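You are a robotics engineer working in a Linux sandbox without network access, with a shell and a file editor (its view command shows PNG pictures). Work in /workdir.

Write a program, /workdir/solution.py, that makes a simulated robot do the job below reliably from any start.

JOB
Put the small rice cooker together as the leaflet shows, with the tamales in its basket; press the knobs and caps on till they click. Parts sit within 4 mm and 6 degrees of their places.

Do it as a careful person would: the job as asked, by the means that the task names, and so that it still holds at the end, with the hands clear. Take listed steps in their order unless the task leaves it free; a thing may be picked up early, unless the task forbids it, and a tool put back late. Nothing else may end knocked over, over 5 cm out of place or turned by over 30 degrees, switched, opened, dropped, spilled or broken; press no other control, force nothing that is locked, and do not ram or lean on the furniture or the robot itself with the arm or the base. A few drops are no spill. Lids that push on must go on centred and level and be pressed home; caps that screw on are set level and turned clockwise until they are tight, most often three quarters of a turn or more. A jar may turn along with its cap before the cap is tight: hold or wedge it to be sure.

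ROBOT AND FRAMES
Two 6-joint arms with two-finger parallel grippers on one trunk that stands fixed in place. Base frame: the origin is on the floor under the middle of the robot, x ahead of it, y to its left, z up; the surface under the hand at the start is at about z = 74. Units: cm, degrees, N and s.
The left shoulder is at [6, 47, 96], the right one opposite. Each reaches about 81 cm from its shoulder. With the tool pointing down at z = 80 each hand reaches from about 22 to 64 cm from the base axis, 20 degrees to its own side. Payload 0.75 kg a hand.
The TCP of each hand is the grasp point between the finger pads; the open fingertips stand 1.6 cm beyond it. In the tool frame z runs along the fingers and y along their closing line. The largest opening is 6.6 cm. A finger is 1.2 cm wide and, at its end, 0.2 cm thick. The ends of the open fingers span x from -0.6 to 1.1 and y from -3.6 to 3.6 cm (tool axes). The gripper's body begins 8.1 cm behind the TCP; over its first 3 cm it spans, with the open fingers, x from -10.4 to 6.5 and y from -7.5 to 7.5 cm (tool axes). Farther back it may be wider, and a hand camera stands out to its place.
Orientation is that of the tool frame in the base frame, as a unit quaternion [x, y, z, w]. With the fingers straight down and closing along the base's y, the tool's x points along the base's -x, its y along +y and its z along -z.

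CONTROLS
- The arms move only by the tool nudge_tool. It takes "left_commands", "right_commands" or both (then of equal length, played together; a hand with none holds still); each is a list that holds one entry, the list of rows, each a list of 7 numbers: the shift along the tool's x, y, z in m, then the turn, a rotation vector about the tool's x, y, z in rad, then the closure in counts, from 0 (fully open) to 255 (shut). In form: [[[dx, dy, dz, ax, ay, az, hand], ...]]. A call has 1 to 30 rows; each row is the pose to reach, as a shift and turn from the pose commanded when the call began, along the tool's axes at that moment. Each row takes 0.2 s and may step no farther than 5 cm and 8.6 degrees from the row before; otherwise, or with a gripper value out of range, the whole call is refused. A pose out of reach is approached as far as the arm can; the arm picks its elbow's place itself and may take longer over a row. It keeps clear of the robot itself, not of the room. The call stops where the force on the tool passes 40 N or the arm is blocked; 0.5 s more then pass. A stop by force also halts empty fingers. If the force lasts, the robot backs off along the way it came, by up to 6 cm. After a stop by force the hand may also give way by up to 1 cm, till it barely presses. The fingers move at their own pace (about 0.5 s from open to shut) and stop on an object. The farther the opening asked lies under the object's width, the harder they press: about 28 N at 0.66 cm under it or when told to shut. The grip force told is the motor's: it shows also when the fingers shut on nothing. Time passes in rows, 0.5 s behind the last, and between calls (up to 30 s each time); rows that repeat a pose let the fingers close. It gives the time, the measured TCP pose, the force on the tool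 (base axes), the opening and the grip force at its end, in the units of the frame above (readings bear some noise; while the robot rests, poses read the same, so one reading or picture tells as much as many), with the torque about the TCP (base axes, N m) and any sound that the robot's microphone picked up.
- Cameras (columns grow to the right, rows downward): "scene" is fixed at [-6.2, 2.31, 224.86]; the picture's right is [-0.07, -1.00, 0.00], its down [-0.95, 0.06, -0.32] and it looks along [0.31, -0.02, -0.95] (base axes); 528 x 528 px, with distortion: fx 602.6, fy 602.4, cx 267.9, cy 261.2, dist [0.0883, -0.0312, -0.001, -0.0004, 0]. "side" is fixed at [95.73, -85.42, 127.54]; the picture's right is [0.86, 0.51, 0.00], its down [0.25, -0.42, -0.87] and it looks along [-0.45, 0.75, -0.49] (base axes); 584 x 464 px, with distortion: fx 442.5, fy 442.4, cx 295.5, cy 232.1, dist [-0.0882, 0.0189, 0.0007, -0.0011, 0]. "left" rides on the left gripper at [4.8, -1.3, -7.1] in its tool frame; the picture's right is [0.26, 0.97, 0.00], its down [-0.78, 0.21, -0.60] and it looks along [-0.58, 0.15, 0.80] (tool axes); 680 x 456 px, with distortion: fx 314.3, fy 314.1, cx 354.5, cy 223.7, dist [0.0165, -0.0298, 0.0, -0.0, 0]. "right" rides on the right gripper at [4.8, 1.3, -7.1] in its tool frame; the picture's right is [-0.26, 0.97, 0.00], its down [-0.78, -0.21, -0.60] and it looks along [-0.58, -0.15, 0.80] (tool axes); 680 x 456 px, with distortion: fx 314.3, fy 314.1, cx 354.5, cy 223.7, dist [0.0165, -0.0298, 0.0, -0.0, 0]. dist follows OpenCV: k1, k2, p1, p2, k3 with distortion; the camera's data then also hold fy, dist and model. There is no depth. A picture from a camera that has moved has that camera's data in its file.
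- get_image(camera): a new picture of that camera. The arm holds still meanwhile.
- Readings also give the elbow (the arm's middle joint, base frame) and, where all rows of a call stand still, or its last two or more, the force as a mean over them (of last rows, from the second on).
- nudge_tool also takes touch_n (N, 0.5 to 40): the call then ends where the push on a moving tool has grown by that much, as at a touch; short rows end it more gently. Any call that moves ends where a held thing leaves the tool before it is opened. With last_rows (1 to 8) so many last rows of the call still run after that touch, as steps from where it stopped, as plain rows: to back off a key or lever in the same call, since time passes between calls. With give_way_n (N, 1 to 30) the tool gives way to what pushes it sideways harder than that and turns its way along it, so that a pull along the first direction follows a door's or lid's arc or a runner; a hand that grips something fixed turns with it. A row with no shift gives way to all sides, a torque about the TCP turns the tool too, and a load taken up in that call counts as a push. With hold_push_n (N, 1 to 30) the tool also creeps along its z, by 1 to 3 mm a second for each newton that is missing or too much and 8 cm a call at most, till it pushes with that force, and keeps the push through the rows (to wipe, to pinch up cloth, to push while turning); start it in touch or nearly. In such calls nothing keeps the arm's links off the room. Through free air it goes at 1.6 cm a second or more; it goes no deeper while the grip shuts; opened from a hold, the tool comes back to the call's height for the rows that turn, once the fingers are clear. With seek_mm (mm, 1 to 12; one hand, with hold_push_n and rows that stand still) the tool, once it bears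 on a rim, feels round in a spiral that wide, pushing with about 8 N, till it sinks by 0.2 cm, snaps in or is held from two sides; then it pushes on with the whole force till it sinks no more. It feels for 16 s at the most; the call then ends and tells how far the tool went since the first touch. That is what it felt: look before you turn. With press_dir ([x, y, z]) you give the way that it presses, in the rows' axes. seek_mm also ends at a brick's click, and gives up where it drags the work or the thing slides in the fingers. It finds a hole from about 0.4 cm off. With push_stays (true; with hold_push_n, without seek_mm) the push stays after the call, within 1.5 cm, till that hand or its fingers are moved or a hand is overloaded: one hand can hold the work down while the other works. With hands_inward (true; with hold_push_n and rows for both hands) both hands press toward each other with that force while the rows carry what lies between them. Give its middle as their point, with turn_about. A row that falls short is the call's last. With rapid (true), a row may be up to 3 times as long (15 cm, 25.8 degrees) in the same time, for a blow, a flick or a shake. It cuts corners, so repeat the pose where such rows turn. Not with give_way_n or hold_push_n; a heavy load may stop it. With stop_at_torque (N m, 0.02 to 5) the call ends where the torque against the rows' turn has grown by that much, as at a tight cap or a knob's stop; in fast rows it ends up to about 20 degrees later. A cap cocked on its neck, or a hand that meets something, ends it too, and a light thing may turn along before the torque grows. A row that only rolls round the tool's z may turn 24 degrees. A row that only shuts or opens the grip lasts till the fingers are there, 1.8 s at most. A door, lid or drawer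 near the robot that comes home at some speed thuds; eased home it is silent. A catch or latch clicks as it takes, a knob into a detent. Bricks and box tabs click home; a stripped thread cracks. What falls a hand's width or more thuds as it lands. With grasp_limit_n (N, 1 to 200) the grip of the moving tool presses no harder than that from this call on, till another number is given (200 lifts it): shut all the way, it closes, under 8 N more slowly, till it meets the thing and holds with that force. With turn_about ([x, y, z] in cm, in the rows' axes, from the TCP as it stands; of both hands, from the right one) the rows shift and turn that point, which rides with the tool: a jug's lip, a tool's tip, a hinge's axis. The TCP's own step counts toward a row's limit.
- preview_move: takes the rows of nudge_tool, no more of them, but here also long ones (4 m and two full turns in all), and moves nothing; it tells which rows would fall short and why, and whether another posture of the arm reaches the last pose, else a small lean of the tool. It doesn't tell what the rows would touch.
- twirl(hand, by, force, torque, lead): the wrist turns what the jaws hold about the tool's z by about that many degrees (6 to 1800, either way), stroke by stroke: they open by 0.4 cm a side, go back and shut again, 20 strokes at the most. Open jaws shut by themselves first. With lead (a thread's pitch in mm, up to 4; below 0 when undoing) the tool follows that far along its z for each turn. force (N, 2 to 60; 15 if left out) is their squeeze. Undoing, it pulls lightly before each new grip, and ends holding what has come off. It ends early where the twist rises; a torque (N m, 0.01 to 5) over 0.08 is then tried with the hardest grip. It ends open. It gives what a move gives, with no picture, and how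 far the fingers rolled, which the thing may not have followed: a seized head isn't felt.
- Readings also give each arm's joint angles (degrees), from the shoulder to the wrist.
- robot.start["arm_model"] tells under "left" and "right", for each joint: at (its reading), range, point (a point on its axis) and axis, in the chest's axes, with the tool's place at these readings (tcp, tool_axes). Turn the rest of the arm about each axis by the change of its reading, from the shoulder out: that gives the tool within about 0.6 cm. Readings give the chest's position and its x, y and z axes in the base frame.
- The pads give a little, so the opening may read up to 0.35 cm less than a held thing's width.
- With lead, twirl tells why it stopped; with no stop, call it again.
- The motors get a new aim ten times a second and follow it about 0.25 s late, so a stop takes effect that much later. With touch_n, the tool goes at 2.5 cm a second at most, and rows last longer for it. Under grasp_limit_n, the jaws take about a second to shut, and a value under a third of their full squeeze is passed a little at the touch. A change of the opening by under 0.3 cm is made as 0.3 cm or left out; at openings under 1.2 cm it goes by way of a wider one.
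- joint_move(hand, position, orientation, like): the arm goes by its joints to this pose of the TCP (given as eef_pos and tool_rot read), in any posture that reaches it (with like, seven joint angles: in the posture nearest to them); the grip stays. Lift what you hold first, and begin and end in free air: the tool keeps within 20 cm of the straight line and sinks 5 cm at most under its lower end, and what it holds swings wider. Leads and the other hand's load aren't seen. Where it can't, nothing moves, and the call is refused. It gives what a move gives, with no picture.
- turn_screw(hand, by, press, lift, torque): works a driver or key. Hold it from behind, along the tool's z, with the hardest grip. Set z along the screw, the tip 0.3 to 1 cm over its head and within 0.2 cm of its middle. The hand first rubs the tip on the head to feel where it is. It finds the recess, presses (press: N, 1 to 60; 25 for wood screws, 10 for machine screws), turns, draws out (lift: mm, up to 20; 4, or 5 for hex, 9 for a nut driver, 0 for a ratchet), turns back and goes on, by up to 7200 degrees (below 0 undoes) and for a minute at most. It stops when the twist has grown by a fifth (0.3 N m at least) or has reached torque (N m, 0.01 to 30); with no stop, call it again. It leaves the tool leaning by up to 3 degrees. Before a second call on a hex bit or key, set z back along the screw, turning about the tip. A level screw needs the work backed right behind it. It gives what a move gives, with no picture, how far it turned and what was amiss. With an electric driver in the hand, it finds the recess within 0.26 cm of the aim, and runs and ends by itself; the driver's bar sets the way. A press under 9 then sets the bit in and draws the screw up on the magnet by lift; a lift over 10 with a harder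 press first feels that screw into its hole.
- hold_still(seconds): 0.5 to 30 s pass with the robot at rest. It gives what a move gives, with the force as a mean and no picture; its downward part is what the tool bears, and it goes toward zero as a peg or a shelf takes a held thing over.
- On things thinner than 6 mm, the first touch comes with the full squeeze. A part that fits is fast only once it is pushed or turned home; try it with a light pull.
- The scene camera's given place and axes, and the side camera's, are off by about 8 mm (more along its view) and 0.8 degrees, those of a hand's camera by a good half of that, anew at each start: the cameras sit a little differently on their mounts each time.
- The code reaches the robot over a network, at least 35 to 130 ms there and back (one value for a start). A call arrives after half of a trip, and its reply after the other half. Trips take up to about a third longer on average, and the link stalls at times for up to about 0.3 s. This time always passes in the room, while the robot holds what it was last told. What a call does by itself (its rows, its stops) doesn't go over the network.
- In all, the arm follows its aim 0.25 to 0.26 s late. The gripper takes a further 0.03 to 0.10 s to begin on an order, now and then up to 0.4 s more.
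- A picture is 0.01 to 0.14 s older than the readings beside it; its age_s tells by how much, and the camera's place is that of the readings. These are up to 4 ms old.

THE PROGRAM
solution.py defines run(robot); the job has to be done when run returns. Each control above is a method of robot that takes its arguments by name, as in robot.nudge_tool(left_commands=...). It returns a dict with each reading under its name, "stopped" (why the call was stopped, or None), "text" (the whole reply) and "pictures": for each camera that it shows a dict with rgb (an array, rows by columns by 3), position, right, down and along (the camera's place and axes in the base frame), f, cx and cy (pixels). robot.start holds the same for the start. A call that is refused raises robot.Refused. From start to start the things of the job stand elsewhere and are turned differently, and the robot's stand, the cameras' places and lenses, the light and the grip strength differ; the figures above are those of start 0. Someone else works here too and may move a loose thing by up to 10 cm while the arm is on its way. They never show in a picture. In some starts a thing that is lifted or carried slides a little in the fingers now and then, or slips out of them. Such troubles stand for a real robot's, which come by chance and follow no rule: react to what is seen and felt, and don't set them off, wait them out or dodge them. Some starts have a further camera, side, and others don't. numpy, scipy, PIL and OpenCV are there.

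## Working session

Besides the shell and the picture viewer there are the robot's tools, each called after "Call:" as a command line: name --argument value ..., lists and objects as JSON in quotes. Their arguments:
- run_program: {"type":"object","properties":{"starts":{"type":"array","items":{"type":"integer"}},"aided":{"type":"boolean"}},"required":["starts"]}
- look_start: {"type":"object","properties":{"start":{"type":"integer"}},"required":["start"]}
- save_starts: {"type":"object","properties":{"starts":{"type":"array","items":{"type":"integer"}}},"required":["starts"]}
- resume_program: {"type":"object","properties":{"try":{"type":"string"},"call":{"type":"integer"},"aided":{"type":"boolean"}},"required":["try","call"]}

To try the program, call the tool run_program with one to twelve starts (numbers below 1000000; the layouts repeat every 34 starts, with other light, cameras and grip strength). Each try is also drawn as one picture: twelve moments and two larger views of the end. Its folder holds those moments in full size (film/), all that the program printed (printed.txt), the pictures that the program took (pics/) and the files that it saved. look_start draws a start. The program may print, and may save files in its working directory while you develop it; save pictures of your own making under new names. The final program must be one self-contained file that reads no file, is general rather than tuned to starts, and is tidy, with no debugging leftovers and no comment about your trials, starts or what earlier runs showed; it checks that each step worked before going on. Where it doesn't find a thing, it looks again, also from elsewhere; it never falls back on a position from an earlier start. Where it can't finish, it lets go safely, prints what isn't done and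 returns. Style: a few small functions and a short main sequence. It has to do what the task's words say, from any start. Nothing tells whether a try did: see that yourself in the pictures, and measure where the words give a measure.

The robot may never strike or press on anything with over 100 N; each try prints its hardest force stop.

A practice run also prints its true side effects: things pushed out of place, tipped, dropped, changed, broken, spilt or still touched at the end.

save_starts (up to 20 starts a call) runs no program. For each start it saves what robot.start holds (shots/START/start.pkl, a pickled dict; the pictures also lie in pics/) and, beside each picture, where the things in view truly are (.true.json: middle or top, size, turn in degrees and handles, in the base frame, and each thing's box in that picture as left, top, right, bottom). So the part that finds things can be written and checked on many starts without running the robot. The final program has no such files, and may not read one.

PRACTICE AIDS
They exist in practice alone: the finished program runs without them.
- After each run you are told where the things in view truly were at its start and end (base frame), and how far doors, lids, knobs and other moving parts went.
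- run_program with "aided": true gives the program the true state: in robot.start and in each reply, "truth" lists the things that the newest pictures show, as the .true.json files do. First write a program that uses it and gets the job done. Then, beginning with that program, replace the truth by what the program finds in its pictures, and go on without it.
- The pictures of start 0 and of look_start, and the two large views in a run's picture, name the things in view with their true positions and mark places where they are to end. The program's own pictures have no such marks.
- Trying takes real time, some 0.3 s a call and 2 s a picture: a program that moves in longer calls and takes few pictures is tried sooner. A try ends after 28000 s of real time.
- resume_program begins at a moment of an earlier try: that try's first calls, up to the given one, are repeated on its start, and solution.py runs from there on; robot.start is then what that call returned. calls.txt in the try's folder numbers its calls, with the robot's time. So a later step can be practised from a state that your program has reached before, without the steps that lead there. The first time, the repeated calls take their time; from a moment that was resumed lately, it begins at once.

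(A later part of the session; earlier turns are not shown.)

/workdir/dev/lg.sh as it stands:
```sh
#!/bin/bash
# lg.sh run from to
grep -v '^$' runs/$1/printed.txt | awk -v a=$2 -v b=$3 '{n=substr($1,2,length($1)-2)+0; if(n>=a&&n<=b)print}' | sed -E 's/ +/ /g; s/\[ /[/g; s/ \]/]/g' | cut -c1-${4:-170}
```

```bash
cd /workdir; dev/lg.sh 019_start27 130 275 200; echo; dev/lg.sh 019_start26 400 700 200 | tail -50
```

```text
[137] search basket 2 0.61
[137] checkpoint 137 t=221
[137] plan basket right 0.13 True tilt 45.0 lean 0.0 0.0 8.0
[141] pick basket 0.71/0.26 | err [0.08 -0.03 -0.01] T0 dy-0
[143] pick basket 0.62/0.26 | err [0.04 0.05 -0.01] T0 dy-0
[144] grip 0.27 32.9 [-0.1 0.13 -0.04] [-10.7, -2.5, 1.4]
[146] held basket 0.65/0.24 | err [-0.02 -0. -0.09] T2 dy-0 hand [-0.01 -0.06 -0.02] [-1.3 -0.8 0.3]
[152] cooker body 0.71 275
[152] cooker pot 0.62 54
[152] held basket 0.73/0.54 | err [-0.03 -0.03 0.04] T0 dy-1 hand [0.01 -0.07 0.03] [-1.7 -0.5 0.5]
[152] over basket 0.00/0.54 off [-0.06 -0.17 2.85] t0.5 y0.3 | err [-0.03 -0.07 0.08] T0 dy-1 z11.4 hand [0.01 -0.07 0.03] [-1.7 -0.5 0.5]
[155] cooker body 0.71 275
[155] cooker pot 0.65 45
[155] held basket 0.71/0.54 | err [-0.03 -0.06 -0.04] T0 dy-1 hand [0.03 -0.08 0.03] [-1.6 -0.5 0.6]
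[155] over basket 0.00/0.54 off [-0. -0.1 1.88] t0.4 y0.3 | err [0. -0.1 0.01] T0 dy-1 z10.4 hand [0.03 -0.08 0.03] [-1.6 -0.5 0.6]
[158] peck [0.01 0.1 0.] of 0.6 F 1.6 [-8.9, -10.0, 1.0]
[158] down basket 0.00 off [-0.11 -0.01 0.02] t0.2 y0.2 hand [0.03 -0.08 0.03] [-1.6 -0.5 0.6]
[160] cooker body 0.72 261
[160] held basket 0.70/0.56 | err [-0.04 -0.03 -0.02] T1 dy-0 hand [0.02 -0.08 0.04] [-1.8 -0.5 1.3]
[160] over basket 0.00/0.56 off [-0.14 0.05 0.1] t0.7 y0.2 | err [-0.1 -0.07 0.03] T1 dy-0 z8.5 hand [0.02 -0.08 0.04] [-1.8 -0.5 1.3]
[164] cooker body 0.71 262
[164] held basket 0.70/0.56 | err [0.07 -0.04 -0.05] T1 dy-1 hand [0.04 -0.08 0.05] [-1.6 -0.7 1.2]
[164] over basket 0.00/0.56 off [0.12 0.05 0.07] t0.5 y0.0 | err [0.02 -0.08 -0.] T1 dy-1 z8.5 hand [0.04 -0.08 0.05] [-1.6 -0.7 1.2]
[170] cooker body 0.71 280
[170] placed basket 0.73/0.63 off [0.08 0.05 -0.12] t0.2 y0.5 | err [-0.01 -0.07 -0.09] T0 dy-1 z8.6
[170] final basket 0.19 off [0.07 0.01 -0.03] t0.1 y0.5 | err [-0.02 -0.09 -0.] T0 dy-0 z8.6
[170] checkpoint 170 t=266
[170] plan tamale left 4.14 True tilt 40.0 lean 14.0 0.2 1.4
[175] pick tamale 0.66/0.25 | err [-0.04 -0.06 -0.07] T0 dy-0
[177] pick tamale 0.69/0.11 | err [-0.01 -0.1 -0.08] T0 dy-0
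[178] grip 2.66 6.1 [0.08 -0.17 0.09] [-5.1, 1.6, 4.1]
[180] held tamale 0.75/0.06 | err [0.08 -0.06 -0.18] T0 dy0 hand [-0.01 0.02 0.05] [0.1 0.1 0.]
[186] cooker body 0.69 287
[186] cooker basket 0.63 252
[186] held tamale 0.64/0.25 | err [-0.04 0. -0.08] T14 dy-0 hand [0.03 -0.01 -0.11] [0.3 0.9 0.2]
[186] over tamale 0.00/0.25 off [-0.28 -0.2 3.3] t14.2 y0.1 | err [-0.01 0.05 -0.03] T14 dy-0 z4.1 hand [0.03 -0.01 -0.11] [0.3 0.9 0.2]
[189] cooker body 0.7 287
[189] cooker basket 0.6 220
[189] held tamale 0.59/0.09 | err [-0.09 -0.07 -0.13] T14 dy-1 hand [0.01 -0.02 -0.09] [0.3 0.9 0.4]
[189] over tamale 0.00/0.09 off [0.22 -0.01 1.54] t13.7 y0.7 | err [-0.06 -0.04 -0.09] T14 dy-1 z2.4 hand [0.01 -0.02 -0.09] [0.3 0.9 0.4]
[191] down tamale 0.00 off [0.11 -0.15 0.21] t13.9 y0.4 hand [0.01 -0.02 -0.09] [0.3 0.9 0.4]
[193] cooker body 0.69 287
[193] cooker basket 0.59 214
[193] held tamale 0.57/0.10 | err [0.1 0.01 -0.21] T14 dy-0 hand [-0.02 -0.03 -0.] [0.1 0.7 0.5]
[193] over tamale 0.00/0.10 off [0.21 -0.14 0.16] t14.1 y0.5 | err [0.12 0.03 -0.17] T14 dy-0 z1.1 hand [-0.02 -0.03 -0.] [0.1 0.7 0.5]
[197] cooker body 0.69 287
[197] cooker basket 0.6 217
[197] held tamale 0.63/0.10 | err [0.1 0.02 -0.16] T14 dy-0 hand [-0.03 -0.01 0.04] [-0.1 1. 0.7]
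[197] over tamale 0.00/0.10 off [0.23 0.08 0.42] t14.5 y0.6 | err [0.13 0.03 -0.11] T14 dy-0 z1.4 hand [-0.03 -0.01 0.04] [-0.1 1. 0.7]
[201] cooker body 0.7 285
[201] cooker basket 0.6 212
[201] held tamale 0.58/0.10 | err [0.15 -0.02 -0.24] T13 dy-0 hand [-0.07 -0.02 0.07] [-0.3 1.4 0.7]
[201] over tamale 0.00/0.10 off [0.16 -0.18 0.13] t13.8 y0.3 | err [0.18 -0.01 -0.19] T13 dy-0 z1.1 hand [-0.07 -0.02 0.07] [-0.3 1.4 0.7]
[205] cooker body 0.71 285
[205] cooker basket 0.66 227
[205] placed tamale 0.66/0.28 off [0.03 -0.4 -0.08] t1.1 y1.4 | err [0.17 0.02 -0.17] T0 dy1 z1.2
[205] final tamale 1.03 off [0.01 -0.42 -0.05] t0.3 y1.2 | err [0.13 0.01 -0.15] T0 dy0 z1.2
[205] checkpoint 205 t=312
[205] TROUBLE no arm can take the tamale to its place
[211] rolls [0.67 0.65 0.66 0.62 0.58 0.43 0.47 0.25 0.35 0.48 0.39 0.31 0.31 0.24 0.32 0.24 0.28 0.26 0.18 0.21 0.25 0.25 0.25 0.25 0.23 0.24 0.3 0.22 0.27]
[211] inspect tamale 0.72/0.29 | err [0.13 0.06 -0.19] T0 dy2
[211] checkpoint 211 t=319
[211] TROUBLE no arm can take the tamale to its place
[215] rolls [0.67 0.66 0.66 0.63 0.64 0.57 0.36 0.47 0.39 0.28 0.3 0.23 0.22 0.25 0.38 0.25 0.28 0.23 0.18 0.25 0.26 0.25 0.24 0.25 0.28 0.22 0.22]
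[215] inspect tamale 0.69/0.30 | err [0.13 0.07 -0.18] T0 dy2
[215] checkpoint 215 t=325
[215] plan tamale left 4.34 True tilt 25.0 lean 0.0 0.0 -0.9
[220] pick tamale 0.61/0.45 | err [0.1 -0.11 -0.09] T0 dy-0
[222] pick tamale 0.66/0.10 | err [0.09 -0.08 -0.09] T0 dy-0
[224] grip 2.66 4.9 [-0.03 0.03 -0.13] [-2.7, 3.2, 2.6]
[226] held tamale 0.61/0.26 | err [0.13 -0.04 -0.23] T0 dy-0 hand [-0.02 0. 0.08] [0.2 -0.8 0.1]
[232] cooker body 0.7 285
[232] cooker basket 0.65 201
[232] held tamale 0.68/0.18 | err [-0.07 -0.03 -0.18] T0 dy-1 hand [-0.02 -0.03 0.05] [0.5 -0.6 0.4]
[232] over tamale 0.00/0.18 off [-0.26 -0.05 3.17] t0.4 y0.1 | err [-0.07 -0.01 -0.14] T0 dy-1 z4.4 hand [-0.02 -0.03 0.05] [0.5 -0.6 0.4]
[235] cooker body 0.7 285
[235] cooker basket 0.66 187
[235] held tamale 0.71/0.16 | err [0.03 -0.02 -0.15] T0 dy-0 hand [-0.03 -0.02 0.07] [0.5 -0.8 0.3]
[235] over tamale 0.00/0.16 off [0.15 -0.05 1.7] t0.4 y0.4 | err [0.03 -0. -0.11] T0 dy-0 z3.0 hand [-0.03 -0.02 0.07] [0.5 -0.8 0.3]
[237] down tamale 0.00 off [0.09 -0.1 0.11] t0.2 y0.6 hand [-0.03 -0.02 0.07] [0.5 -0.8 0.3]
[239] cooker body 0.71 284
[239] cooker basket 0.65 176
[239] held tamale 0.71/0.14 | err [0.01 -0.07 -0.15] T0 dy-1 hand [-0.03 -0.02 0.1] [0.5 -1.1 0.3]
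[239] over tamale 0.00/0.14 off [0.12 -0.09 0.1] t0.4 y0.5 | err [-0. -0.04 -0.12] T0 dy-1 z1.4 hand [-0.03 -0.02 0.1] [0.5 -1.1 0.3]
[243] cooker body 0.7 285
[243] cooker basket 0.63 169
[243] held tamale 0.69/0.16 | err [-0.01 -0.06 -0.23] T0 dy-0 hand [-0.03 -0.01 0.09] [0.5 -1.1 0.3]
[243] over tamale 0.00/0.16 off [0.06 0.03 0.31] t0.3 y0.8 | err [-0.03 -0.03 -0.2] T0 dy-0 z1.6 hand [-0.03 -0.01 0.09] [0.5 -1.1 0.3]
[247] cooker body 0.71 285
[247] cooker basket 0.63 208
[247] placed tamale 0.77/0.45 off [0.05 0.04 -0.07] t0.3 y0.1 | err [-0.06 -0.02 -0.18] T0 dy0 z1.2
[247] placed tamale 0.59/0.30 off [-0.13 -0.41 -0.1] t3.8 y2.4 | err [0.03 0.08 -0.19] T0 dy1 z1.2
[247] final tamale 0.33 off [0.03 0.02 -0.01] t0.3 y0.2 | err [-0.09 -0.03 -0.12] T0 dy0 z1.2
[247] checkpoint 247 t=375
[247] TROUBLE no arm can take the tamale to its place
[256] search tamale 2 0.67
[256] checkpoint 256 t=396
[256] TROUBLE no arm can take the tamale to its place
[262] search tamale 2 0.65
[262] checkpoint 262 t=411
[262] TROUBLE no arm can take the tamale to its place
[268] search tamale 2 0.68
[268] checkpoint 268 t=425
[268] TROUBLE no arm can take the tamale to its place
[274] search tamale 2 0.68
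[274] checkpoint 274 t=439
[274] TROUBLE no arm can take the tamale to its place

[569] held drip cup 0.57/0.33 | err [-0.02 0.02 -0.07] T0 hand [-0.03 -0.01 0.06] [-0. -0. 0.]
[569] over drip cup 0.00/0.33 off [-0.11 0.19 4.53] t0.4 y0.0 | err [-0.02 0.02 -0.07] T0 z9.7 hand [-0.03 -0.01 0.06] [-0. -0. 0.]
[572] peck [0.07 -0.09 2.6] of 3.1800000000000144 F 3.8 [0.6, 1.4, 3.2]
[573] down drip cup 0.00 off [-0.04 0.06 0.03] t0.4 y0.0 hand [-0.03 -0.01 0.06] [-0. -0. 0.]
[576] cooker body 0.62 144
[576] cooker outer lid 0.56 41
[576] placed drip cup 0.67/0.48 off [-0. 0.02 -0.02] t0.4 y0.0 | err [0.01 0.08 -0.11] T0 z5.2
[576] final drip cup 0.01 off [-0. -0. -0.] t0.0 y0.0 | err [0.01 0.07 -0.1] T0 z5.2
[576] checkpoint 576 t=879
[576] plan paddle right 0.79 True tilt 55.0 lean 0.0 -0.0 -0.1
[581] rolls [0.7 0.64 0.67 0.5 0.64]
[581] pick paddle 0.70/0.49 | err [-0.01 0.6 0.27] T90 dy-0
[583] rolls [0.59 0.4 0.45 0.45 0.56 0.35 0.38 0.38 0.37 0.41 0.41]
[583] pick paddle 0.59/0.14 | err [-0.03 0.62 0.28] T90 dy-1
[584] grip 1.6 33.2 [0.09 0.05 -0.12] [-7.2, 3.0, 2.7]
[586] rolls [0.41 0.41 0.41 0.33 0.42 0.48 0.41 0.41 0.36 0.31 0.34 0.34 0.3 0.3 0.3]
[586] held paddle 0.48/0.16 | err [-0.01 0.57 0.22] T90 dy-0 hand [-0.01 0. 0.03] [-0.3 -0.5 0.3]
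[592] cooker body 0.71 216
[592] cooker outer lid 0.72 112
[592] cooker paddle holder 0.57 35
[592] rolls [0.57 0.46 0.46 0.46 0.47 0.53 0.33 0.35 0.33 0.3 0.5]
[592] held paddle 0.55/0.36 | err [0.08 -0.03 -0.11] T2 dy-13 hand [-0.03 0.01 0.05] [-0.3 -0.7 0.3]
[592] over paddle 0.00/0.36 off [-0.01 0. 8.37] t0.3 y0.1 | err [-0.02 -0.12 -0.13] T2 dy-13 z8.9 hand [-0.03 0.01 0.05] [-0.3 -0.7 0.3]
[595] cooker body 0.69 214
[595] cooker outer lid 0.68 112
[595] cooker paddle holder 0.54 36
[595] rolls [0.57 0.45 0.48 0.45 0.53 0.32 0.33 0.34 0.45 0.44 0.45]
[595] held paddle 0.55/0.38 | err [0.07 -0.02 -0.12] T2 dy-13 hand [-0.06 0.01 0.07] [-0.3 -1. 0.3]
[595] over paddle 0.00/0.38 off [0.08 0.12 7.05] t0.4 y0.1 | err [-0.05 -0.1 -0.15] T2 dy-13 z7.6 hand [-0.06 0.01 0.07] [-0.3 -1. 0.3]
[598] peck [0. 0.07 5.16] of 5.649999999999986 F 3.2 [1.8, 0.5, 4.0]
[599] down paddle 0.00 off [-0.05 -0.08 -0.08] t0.2 y0.0 hand [-0.06 0.01 0.07] [-0.3 -1. 0.3]
[601] cooker body 0.71 216
[601] cooker outer lid 0.68 112
[601] cooker paddle holder 0.69 58
[601] rolls [0.48 0.48 0.46 0.35 0.34 0.35 0.41 0.41 0.4 0.22 0.21 0.2 0.3 0.27 0.3]
[601] held paddle 0.47/0.33 | err [0.05 0.04 -0.13] T0 dy-11 hand [-0.12 0. 0.14] [-0.3 0.4 0.1]
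[601] over paddle 0.00/0.33 off [0.03 -0.16 -0.06] t1.5 y1.6 | err [-0.07 -0.04 -0.17] T0 dy-11 z0.5 hand [-0.12 0. 0.14] [-0.3 0.4 0.1]
[605] cooker body 0.71 215
[605] cooker outer lid 0.67 112
[605] cooker paddle holder 0.71 58
[605] rolls [0.54 0.44 0.44 0.44 0.42 0.38 0.41 0.29 0.3 0.29 0.3 0.3 0.3]
[605] held paddle 0.53/0.30 | err [0. 0.13 -0.12] T2 dy-11 hand [-0.14 0. 0.17] [-0.3 0.1 -0.1]
[605] over paddle 0.00/0.30 off [0.02 0.09 0.15] t0.6 y0.9 | err [-0.1 0.08 -0.15] T2 dy-11 z0.7 hand [-0.14 0. 0.17] [-0.3 0.1 -0.1]
[609] cooker body 0.71 214
[609] cooker outer lid 0.69 112
[609] cooker paddle holder 0.67 58
[609] rolls [0.66 0.43 0.43 0.44 0.58 0.2 0.24 0.2 0.51]
[609] placed paddle 0.66/0.70 off [0.04 0.1 -0.07] t0.5 y1.4 | err [-0.04 -0.01 -0.17] T0 dy-10 z0.5
[609] final paddle 0.29 off [0.04 0.1 -0.07] t0.5 y1.7 | err [-0.04 -0. -0.17] T0 dy-9 z0.5
[609] checkpoint 609 t=935
```

```bash
cd /workdir; cat dev/tb.py; for r in runs/017* runs/018* runs/019*; do echo $r $(grep -E "plan tamale|final tamale" $r/printed.txt | sed -E 's/ +/ /g; s/\[ /[/g' | awk '/plan/{printf "| %s %s %s L%s ", substr($4,1,1), $5, ($0~/engaged/?"E":""), $(NF-2)} /final/{printf "f%s ", $4}'); done
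```

```text
"""tamale jumps at release: along the hand's heading / across"""
from score import *
from scipy.spatial.transform import Rotation
np.set_printoptions(precision=2,suppress=True,linewidth=200)
for R in sys.argv[1:]:
  for run in sorted(glob.glob('/workdir/runs/%s_start*'%R)):
    log=pickle.load(open(run+'/log.pkl','rb'))
    for i,(n,k,o,t) in enumerate(log):
        if n!='nudge_tool': continue
        h='left' if 'left_commands' in k else 'right'; rows=k[h+'_commands'][0]
        if len(rows)==2 and abs(rows[0][6]-255*(1-3.4/6.59))<.1 and o[h+'_eef_pos'][2]>87:
            j=max(j for j in range(i) if log[j][0]=='nudge_tool'); 
            if log[j][2][h+'_finger_force']<2: continue
            Rm=Rotation.from_quat(o[h+'_tool_rot']).as_matrix(); f=Rm[:,2]*[1,1,0]; f/=np.linalg.norm(f); A=np.array([f,np.cross([0,0,1],f),[0,0,1]])
            P=[]
            for m in (j,i,i+1):
                x=min((x for x in log[m][2]['truth'] if x['name']=='tamale'),key=lambda x:np.linalg.norm(np.subtract(x['centre'],o[h+'_eef_pos']))); P.append((A@x['centre'],x['tilt']))
            print(run.split('/')[-1].ljust(12),i,h[0],'tilt %.0f'%np.degrees(np.arccos(-Rm[2,2])),'T',[p[1] for p in P],'open',P[1][0]-P[0][0],'back',P[2][0]-P[1][0],'tool',A@np.subtract(o[h+'_eef_pos'],log[j][2][h+'_eef_pos']))
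runs/017_start10 | l 3.0 L7.0 f0.50 | l 2.25 L0.0 f0.27 | l 2.9 L0.0 f0.56
runs/017_start15 | r 3.08 L7.0 f0.65 | l 3.07 L7.0 f0.25 | l 4.52 L0.0 f0.31
runs/017_start17 | l 1.93 L0.0 f0.63 | l 1.98 L0.0 f0.36 | l 2.78 L0.0 f0.59
runs/017_start2 | l 1.84 L0.0 f0.57 | l 2.05 L0.0 f0.36 | l 2.71 L0.0 f0.48
runs/017_start32 | r 3.36 L7.0 f0.33 | l 3.24 L7.0 f0.49 | l 4.27 L0.0 f0.46
runs/017_start38 | l 4.08 L14.0 f0.54 | l 2.87 L0.0 f0.28 | l 4.73 L0.0 f0.30
runs/017_start40 | l 2.31 L0.0 f0.60 | l 2.39 L0.0 f1.14 | l 2.26 E L0.0 f0.40 | l 3.22 E L0.0 f0.40 | l 3.03 L0.0 f0.72
runs/017_start7 | l 3.0 L7.0 f0.61 | l 2.65 L0.0 f0.47 | l 4.42 E L0.0 f0.85 | r 3.74 E L7.0 f0.68 | l 4.41 L0.0 f0.62
runs/018_start13 | l 3.02 L7.0 | l 3.1 L7.0 f0.81 | l 6.56 E L7.0 f0.71 | l 2.49 L0.0 f0.41 | l 6.36 E L7.0 f0.55 | l 3.42 L0.0 f0.57
runs/018_start16 | l 2.61 L0.0 f0.69 | l 2.5 L0.0 f0.66 | l 2.57 E L0.0 f0.40 | l 3.17 L0.0 f0.35
runs/018_start22 | l 2.51 L0.0 f0.36 | l 2.89 L7.0 f0.50 | l 3.26 L0.0 f0.46
runs/018_start24 | l 4.21 L14.0 f0.38 | l 3.23 L7.0 f0.29 | l 4.49 L0.0 f0.18
runs/018_start3 | l 4.09 L14.0 f0.41 | l 3.17 L7.0 f0.33 | l 4.12 L0.0 f0.52
runs/018_start31 | r 4.43 L14.0 f0.48 | l 4.32 L0.0 f0.37 | l 7.53 L0.0 | r 3.83 L0.0 f0.20
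runs/018_start51 | l 1.82 L0.0 f0.36 | l 2.14 L0.0 f0.47 | l 2.67 L0.0 f0.57
runs/018_start70 | l 1.85 L0.0 f0.28 | l 1.97 L0.0 f0.42 | l 3.68 L0.0 f0.34
runs/019_start14 | l 3.96 L14.0 f0.63 | l 3.06 L7.0 f0.48 | l 8.27 L0.0 | l 4.56 L0.0 f0.41 | r 4.64 E L0.0 f0.45
runs/019_start16 | l 2.57 L0.0 f0.40 | l 2.48 L0.0 f0.44 | l 3.15 L0.0 f0.55
runs/019_start18 | l 3.0 L7.0 f0.71 | l 3.16 E L0.0 f0.74 | l 3.05 E L0.0 f0.45 | l 2.04 L0.0 f0.70 | l 3.91 E L0.0 f0.51 | l 3.54 L0.0 f0.52
runs/019_start25 | l 4.39 L14.0 | l 5.23 L14.0 f0.32 | l 3.33 L7.0 f0.55 | l 7.53 L0.0 | l 8.56 L0.0 | r 3.81 L0.0 f0.45 | r 6.4 E L0.0 f0.63
runs/019_start26 | r 3.3 L7.0 f0.44 | l 3.21 L7.0 f0.35 | l 8.82 L0.0 | r 4.8 L0.0 f0.69 | r 2.9 E L0.0 | r 4.39 E L0.0 | l 5.42 E L0.0 f0.64
runs/019_start27 | l 4.14 L14.0 f1.03 | l 4.34 L0.0 f0.33
runs/019_start28 | r 3.39 L7.0 f0.50 | r 2.76 L0.0 f0.35 | l 4.95 L0.0 f0.62
runs/019_start6 | l 2.31 L0.0 f0.26 | l 2.43 L0.0 f0.32 | l 3.05 L0.0 f0.33
```

```bash
cd /workdir/dev; OMP_NUM_THREADS=1 python tb.py 017 018 019 2>&1 | tail -70
```

```text
017_start7   281 r tilt 25 T [7, 0, 0] open [ 0.  -0.1 -0.1] back [-0.21  0.19  0.  ] tool [ 0.06 -0.05 -0.08]
017_start7   311 l tilt 21 T [1, 0, 0] open [ 0.   0.  -0.5] back [0. 0. 0.] tool [ 0.02 -0.04  0.13]
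017_start7   522 r tilt 41 T [0, 0, 0] open [0. 0. 0.] back [0. 0. 0.] tool [ 0.   0.  -0.2]
018_start13  240 l tilt 30 T [7, 0, 0] open [ 0.13  0.05 -0.1 ] back [0. 0. 0.] tool [-0.03 -0.07 -0.02]
018_start13  261 l tilt 29 T [7, 0, 0] open [ 0.12  0.28 -0.2 ] back [0. 0. 0.] tool [ 0.01 -0.04  0.15]
018_start13  290 l tilt 15 T [0, 0, 0] open [-0.1   0.02  0.1 ] back [0. 0. 0.] tool [-0.04 -0.03 -0.02]
018_start13  314 l tilt 29 T [7, 0, 0] open [-0.01  0.22 -0.3 ] back [0. 0. 0.] tool [ 0.05 -0.04  0.08]
018_start13  345 l tilt 20 T [2, 0, 0] open [-0.03 -0.1  -0.3 ] back [0. 0. 0.] tool [-0.05 -0.04 -0.19]
018_start16  217 l tilt 27 T [1, 0, 0] open [-0.06 -0.08 -0.1 ] back [0. 0. 0.] tool [-0.02 -0.07 -0.16]
018_start16  247 l tilt 15 T [1, 0, 0] open [-0.09  0.04 -0.1 ] back [0. 0. 0.] tool [-0.04 -0.07  0.02]
018_start16  279 l tilt 25 T [1, 0, 0] open [ 0.   0.  -0.2] back [0. 0. 0.] tool [ 0.07 -0.02  0.03]
018_start16  306 l tilt 17 T [0, 0, 0] open [ 0.   0.  -0.5] back [0. 0. 0.] tool [ 0.07  0.02 -0.07]
018_start16  509 r tilt 40 T [0, 0, 0] open [0. 0. 0.] back [0. 0. 0.] tool [0.07 0.01 0.05]
018_start22  203 l tilt 20 T [1, 0, 0] open [ 0.   0.  -0.3] back [0. 0. 0.] tool [ 0.04 -0.01  0.13]
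018_start22  229 l tilt 18 T [6, 0, 0] open [-0.02 -0.1   0.  ] back [0. 0. 0.] tool [ 0.02 -0.05 -0.02]
018_start22  258 l tilt 17 T [1, 0, 0] open [-0.08  0.06 -0.2 ] back [0. 0. 0.] tool [-0.01 -0.15 -0.16]
018_start22  468 r tilt 45 T [0, 0, 0] open [0. 0. 0.] back [0. 0. 0.] tool [0.07 0.02 0.08]
018_start24  174 l tilt 40 T [14, 0, 0] open [ 0.09  0.29 -0.1 ] back [-0.12 -0.07  0.  ] tool [-0.05  0.08 -0.02]
018_start24  208 l tilt 39 T [6, 0, 0] open [ 0.01 -0.1  -0.1 ] back [0. 0. 0.] tool [ 0.1  -0.04  0.  ]
018_start24  238 l tilt 36 T [1, 0, 0] open [ 0.   0.  -0.3] back [0. 0. 0.] tool [-0.01 -0.04  0.15]
018_start3   189 l tilt 45 T [15, 0, 0] open [ 0.07  0.19 -0.2 ] back [-0.09  0.03  0.  ] tool [-0.05  0.03  0.01]
018_start3   217 l tilt 39 T [7, 0, 0] open [ 0.   0.  -0.1] back [0. 0. 0.] tool [ 0.06 -0.08 -0.07]
018_start3   245 l tilt 36 T [0, 0, 0] open [ 0.1  -0.01 -0.3 ] back [0. 0. 0.] tool [ 0.02  0.01 -0.02]
018_start3   448 r tilt 49 T [0, 0, 0] open [0. 0. 0.] back [0. 0. 0.] tool [-0.06 -0.01 -0.18]
018_start31  175 r tilt 42 T [14, 0, 0] open [ 0.09 -0.18 -0.1 ] back [-0.04  0.09  0.  ] tool [ 0.02 -0.01 -0.02]
018_start31  215 l tilt 33 T [1, 0, 0] open [ 0.   0.  -0.4] back [0. 0. 0.] tool [0.06 0.   0.14]
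018_start31  263 r tilt 22 T [1, 0, 0] open [-0.1  -0.01 -0.4 ] back [0. 0. 0.] tool [-0.03  0.03 -0.18]
018_start31  470 r tilt 48 T [0, 0, 0] open [0. 0. 0.] back [0. 0. 0.] tool [ 0.03 -0.02 -0.09]
018_start51  271 l tilt 1 T [0, 0, 0] open [0.  0.  0.1] back [0. 0. 0.] tool [ 0.02 -0.01 -0.04]
018_start51  303 l tilt 14 T [1, 0, 0] open [ 0.   0.  -0.2] back [0. 0. 0.] tool [-0.03 -0.02  0.05]
018_start51  330 l tilt 1 T [0, 0, 0] open [ 0.   0.  -0.3] back [0. 0. 0.] tool [ 0.01 -0.05 -0.08]
018_start70  261 l tilt 4 T [1, 0, 0] open [0. 0. 0.] back [0. 0. 0.] tool [ 0.14  0.04 -0.15]
018_start70  288 l tilt 5 T [0, 0, 0] open [0. 0. 0.] back [0. 0. 0.] tool [-0.01  0.   -0.11]
018_start70  320 l tilt 3 T [0, 0, 0] open [ 0.   0.  -0.3] back [0. 0. 0.] tool [-0.03 -0.02  0.03]
018_start70  525 r tilt 36 T [0, 0, 0] open [0. 0. 0.] back [0. 0. 0.] tool [-0.1  -0.01 -0.25]
019_start14  200 l tilt 43 T [14, 0, 0] open [ 0.07  0.19 -0.2 ] back [-0.04 -0.09  0.  ] tool [0.02 0.   0.01]
019_start14  229 l tilt 38 T [7, 0, 0] open [ 0.01 -0.1  -0.2 ] back [0. 0. 0.] tool [-0.02 -0.04 -0.06]
019_start14  278 l tilt 36 T [1, 0, 0] open [ 0.   0.  -0.5] back [0. 0. 0.] tool [-0.03  0.04 -0.05]
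019_start14  300 r tilt 24 T [1, 0, 0] open [ 0.   0.  -0.6] back [0. 0. 0.] tool [-0.02  0.02  0.05]
019_start14  512 r tilt 55 T [0, 0, 0] open [0. 0. 0.] back [0. 0. 0.] tool [-0.06  0.04 -0.11]
019_start16  228 l tilt 24 T [0, 0, 0] open [ 0.   0.  -0.4] back [0. 0. 0.] tool [-0.01 -0.04 -0.32]
019_start16  257 l tilt 15 T [1, 0, 0] open [ 0.   0.  -0.1] back [0. 0. 0.] tool [-0.01  0.03 -0.1 ]
019_start16  289 l tilt 17 T [3, 0, 0] open [ 0.   0.  -0.4] back [0. 0. 0.] tool [-0.02 -0.07  0.09]
019_start16  500 r tilt 40 T [0, 0, 0] open [0. 0. 0.] back [0. 0. 0.] tool [ 0.08 -0.03  0.03]
019_start18  213 l tilt 31 T [7, 0, 0] open [ 0.02  0.1  -0.2 ] back [-0.12 -0.08  0.  ] tool [ 0.05 -0.1  -0.02]
019_start18  235 l tilt 30 T [1, 0, 0] open [ 0.  -0.1 -0.1] back [0. 0. 0.] tool [ 0.   -0.02  0.05]
019_start18  254 l tilt 30 T [0, 0, 0] open [0. 0. 0.] back [0. 0. 0.] tool [-0.07 -0.04  0.03]
019_start18  282 l tilt 6 T [1, 0, 0] open [0.1  0.02 0.  ] back [0. 0. 0.] tool [ 0.09  0.08 -0.08]
019_start18  302 l tilt 5 T [0, 0, 0] open [0.  0.  0.1] back [0. 0. 0.] tool [-0.15 -0.06 -0.33]
019_start18  334 l tilt 10 T [2, 0, 0] open [ 0.   0.1 -0.5] back [0. 0. 0.] tool [ 0.02 -0.    0.04]
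019_start25  207 l tilt 38 T [14, 0, 0] open [ 0.07  0.19 -0.2 ] back [0. 0. 0.] tool [ 0.02  0.03 -0.13]
019_start25  235 l tilt 39 T [6, 0, 0] open [ 0.11 -0.08  0.  ] back [-0.1  -0.01  0.  ] tool [-0.   -0.07 -0.19]
019_start25  292 r tilt 26 T [0, 0, 0] open [ 0.   0.  -0.4] back [0. 0. 0.] tool [ 0.06  0.04 -0.01]
019_start25  313 r tilt 21 T [0, 0, 0] open [ 0.   0.  -0.2] back [0. 0. 0.] tool [ 0.01 -0.01  0.05]
019_start25  562 r tilt 44 T [0, 0, 0] open [0. 0. 0.] back [0. 0. 0.] tool [-0.02 -0.04 -0.06]
019_start26  253 r tilt 32 T [7, 0, 0] open [ 0.01 -0.1   0.  ] back [-0.12  0.19  0.  ] tool [-0.02  0.05  0.03]
019_start26  280 l tilt 41 T [7, 0, 0] open [ 0.01 -0.1  -0.1 ] back [0. 0. 0.] tool [ 0.02 -0.05 -0.26]
019_start26  339 r tilt 17 T [1, 0, 0] open [-0.01 -0.1  -0.4 ] back [0. 0. 0.] tool [ 0.01 -0.03  0.19]
019_start26  382 l tilt 29 T [1, 0, 0] open [ 0.1  0.  -0.3] back [0. 0. 0.] tool [ 0.05 -0.01 -0.16]
019_start26  606 r tilt 56 T [0, 0, 0] open [0. 0. 0.] back [0. 0. 0.] tool [-0.05  0.01  0.  ]
019_start27  202 l tilt 46 T [13, 0, 0] open [ 0.03  0.1  -0.2 ] back [-0.12 -0.07  0.  ] tool [-0.04 -0.07  0.02]
019_start27  244 l tilt 28 T [0, 0, 0] open [ 0.   0.  -0.4] back [0. 0. 0.] tool [ 0.04 -0.02  0.29]
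019_start28  184 r tilt 33 T [7, 0, 0] open [ 0.21 -0.24 -0.4 ] back [-0.17  0.15  0.  ] tool [0.04 0.03 0.01]
019_start28  212 r tilt 16 T [0, 0, 0] open [ 0.   0.  -0.1] back [0. 0. 0.] tool [-0.01  0.01 -0.01]
019_start28  251 l tilt 39 T [1, 0, 0] open [ 0.   0.  -0.6] back [0. 0. 0.] tool [ 0.06 -0.06  0.03]
019_start28  469 r tilt 46 T [0, 0, 0] open [0. 0. 0.] back [0. 0. 0.] tool [-0.1  -0.03 -0.2 ]
019_start6   219 l tilt 16 T [0, 0, 0] open [0. 0. 0.] back [0. 0. 0.] tool [ 0.01 -0.04 -0.08]
019_start6   250 l tilt 14 T [0, 0, 0] open [0. 0. 0.] back [0. 0. 0.] tool [-0.02 -0.01 -0.21]
019_start6   277 l tilt 11 T [1, 0, 0] open [ 0.   0.  -0.2] back [0. 0. 0.] tool [-0.   -0.03 -0.21]
019_start6   494 r tilt 51 T [0, 0, 0] open [0. 0. 0.] back [0. 0. 0.] tool [-0.02 -0.04 -0.04]
```

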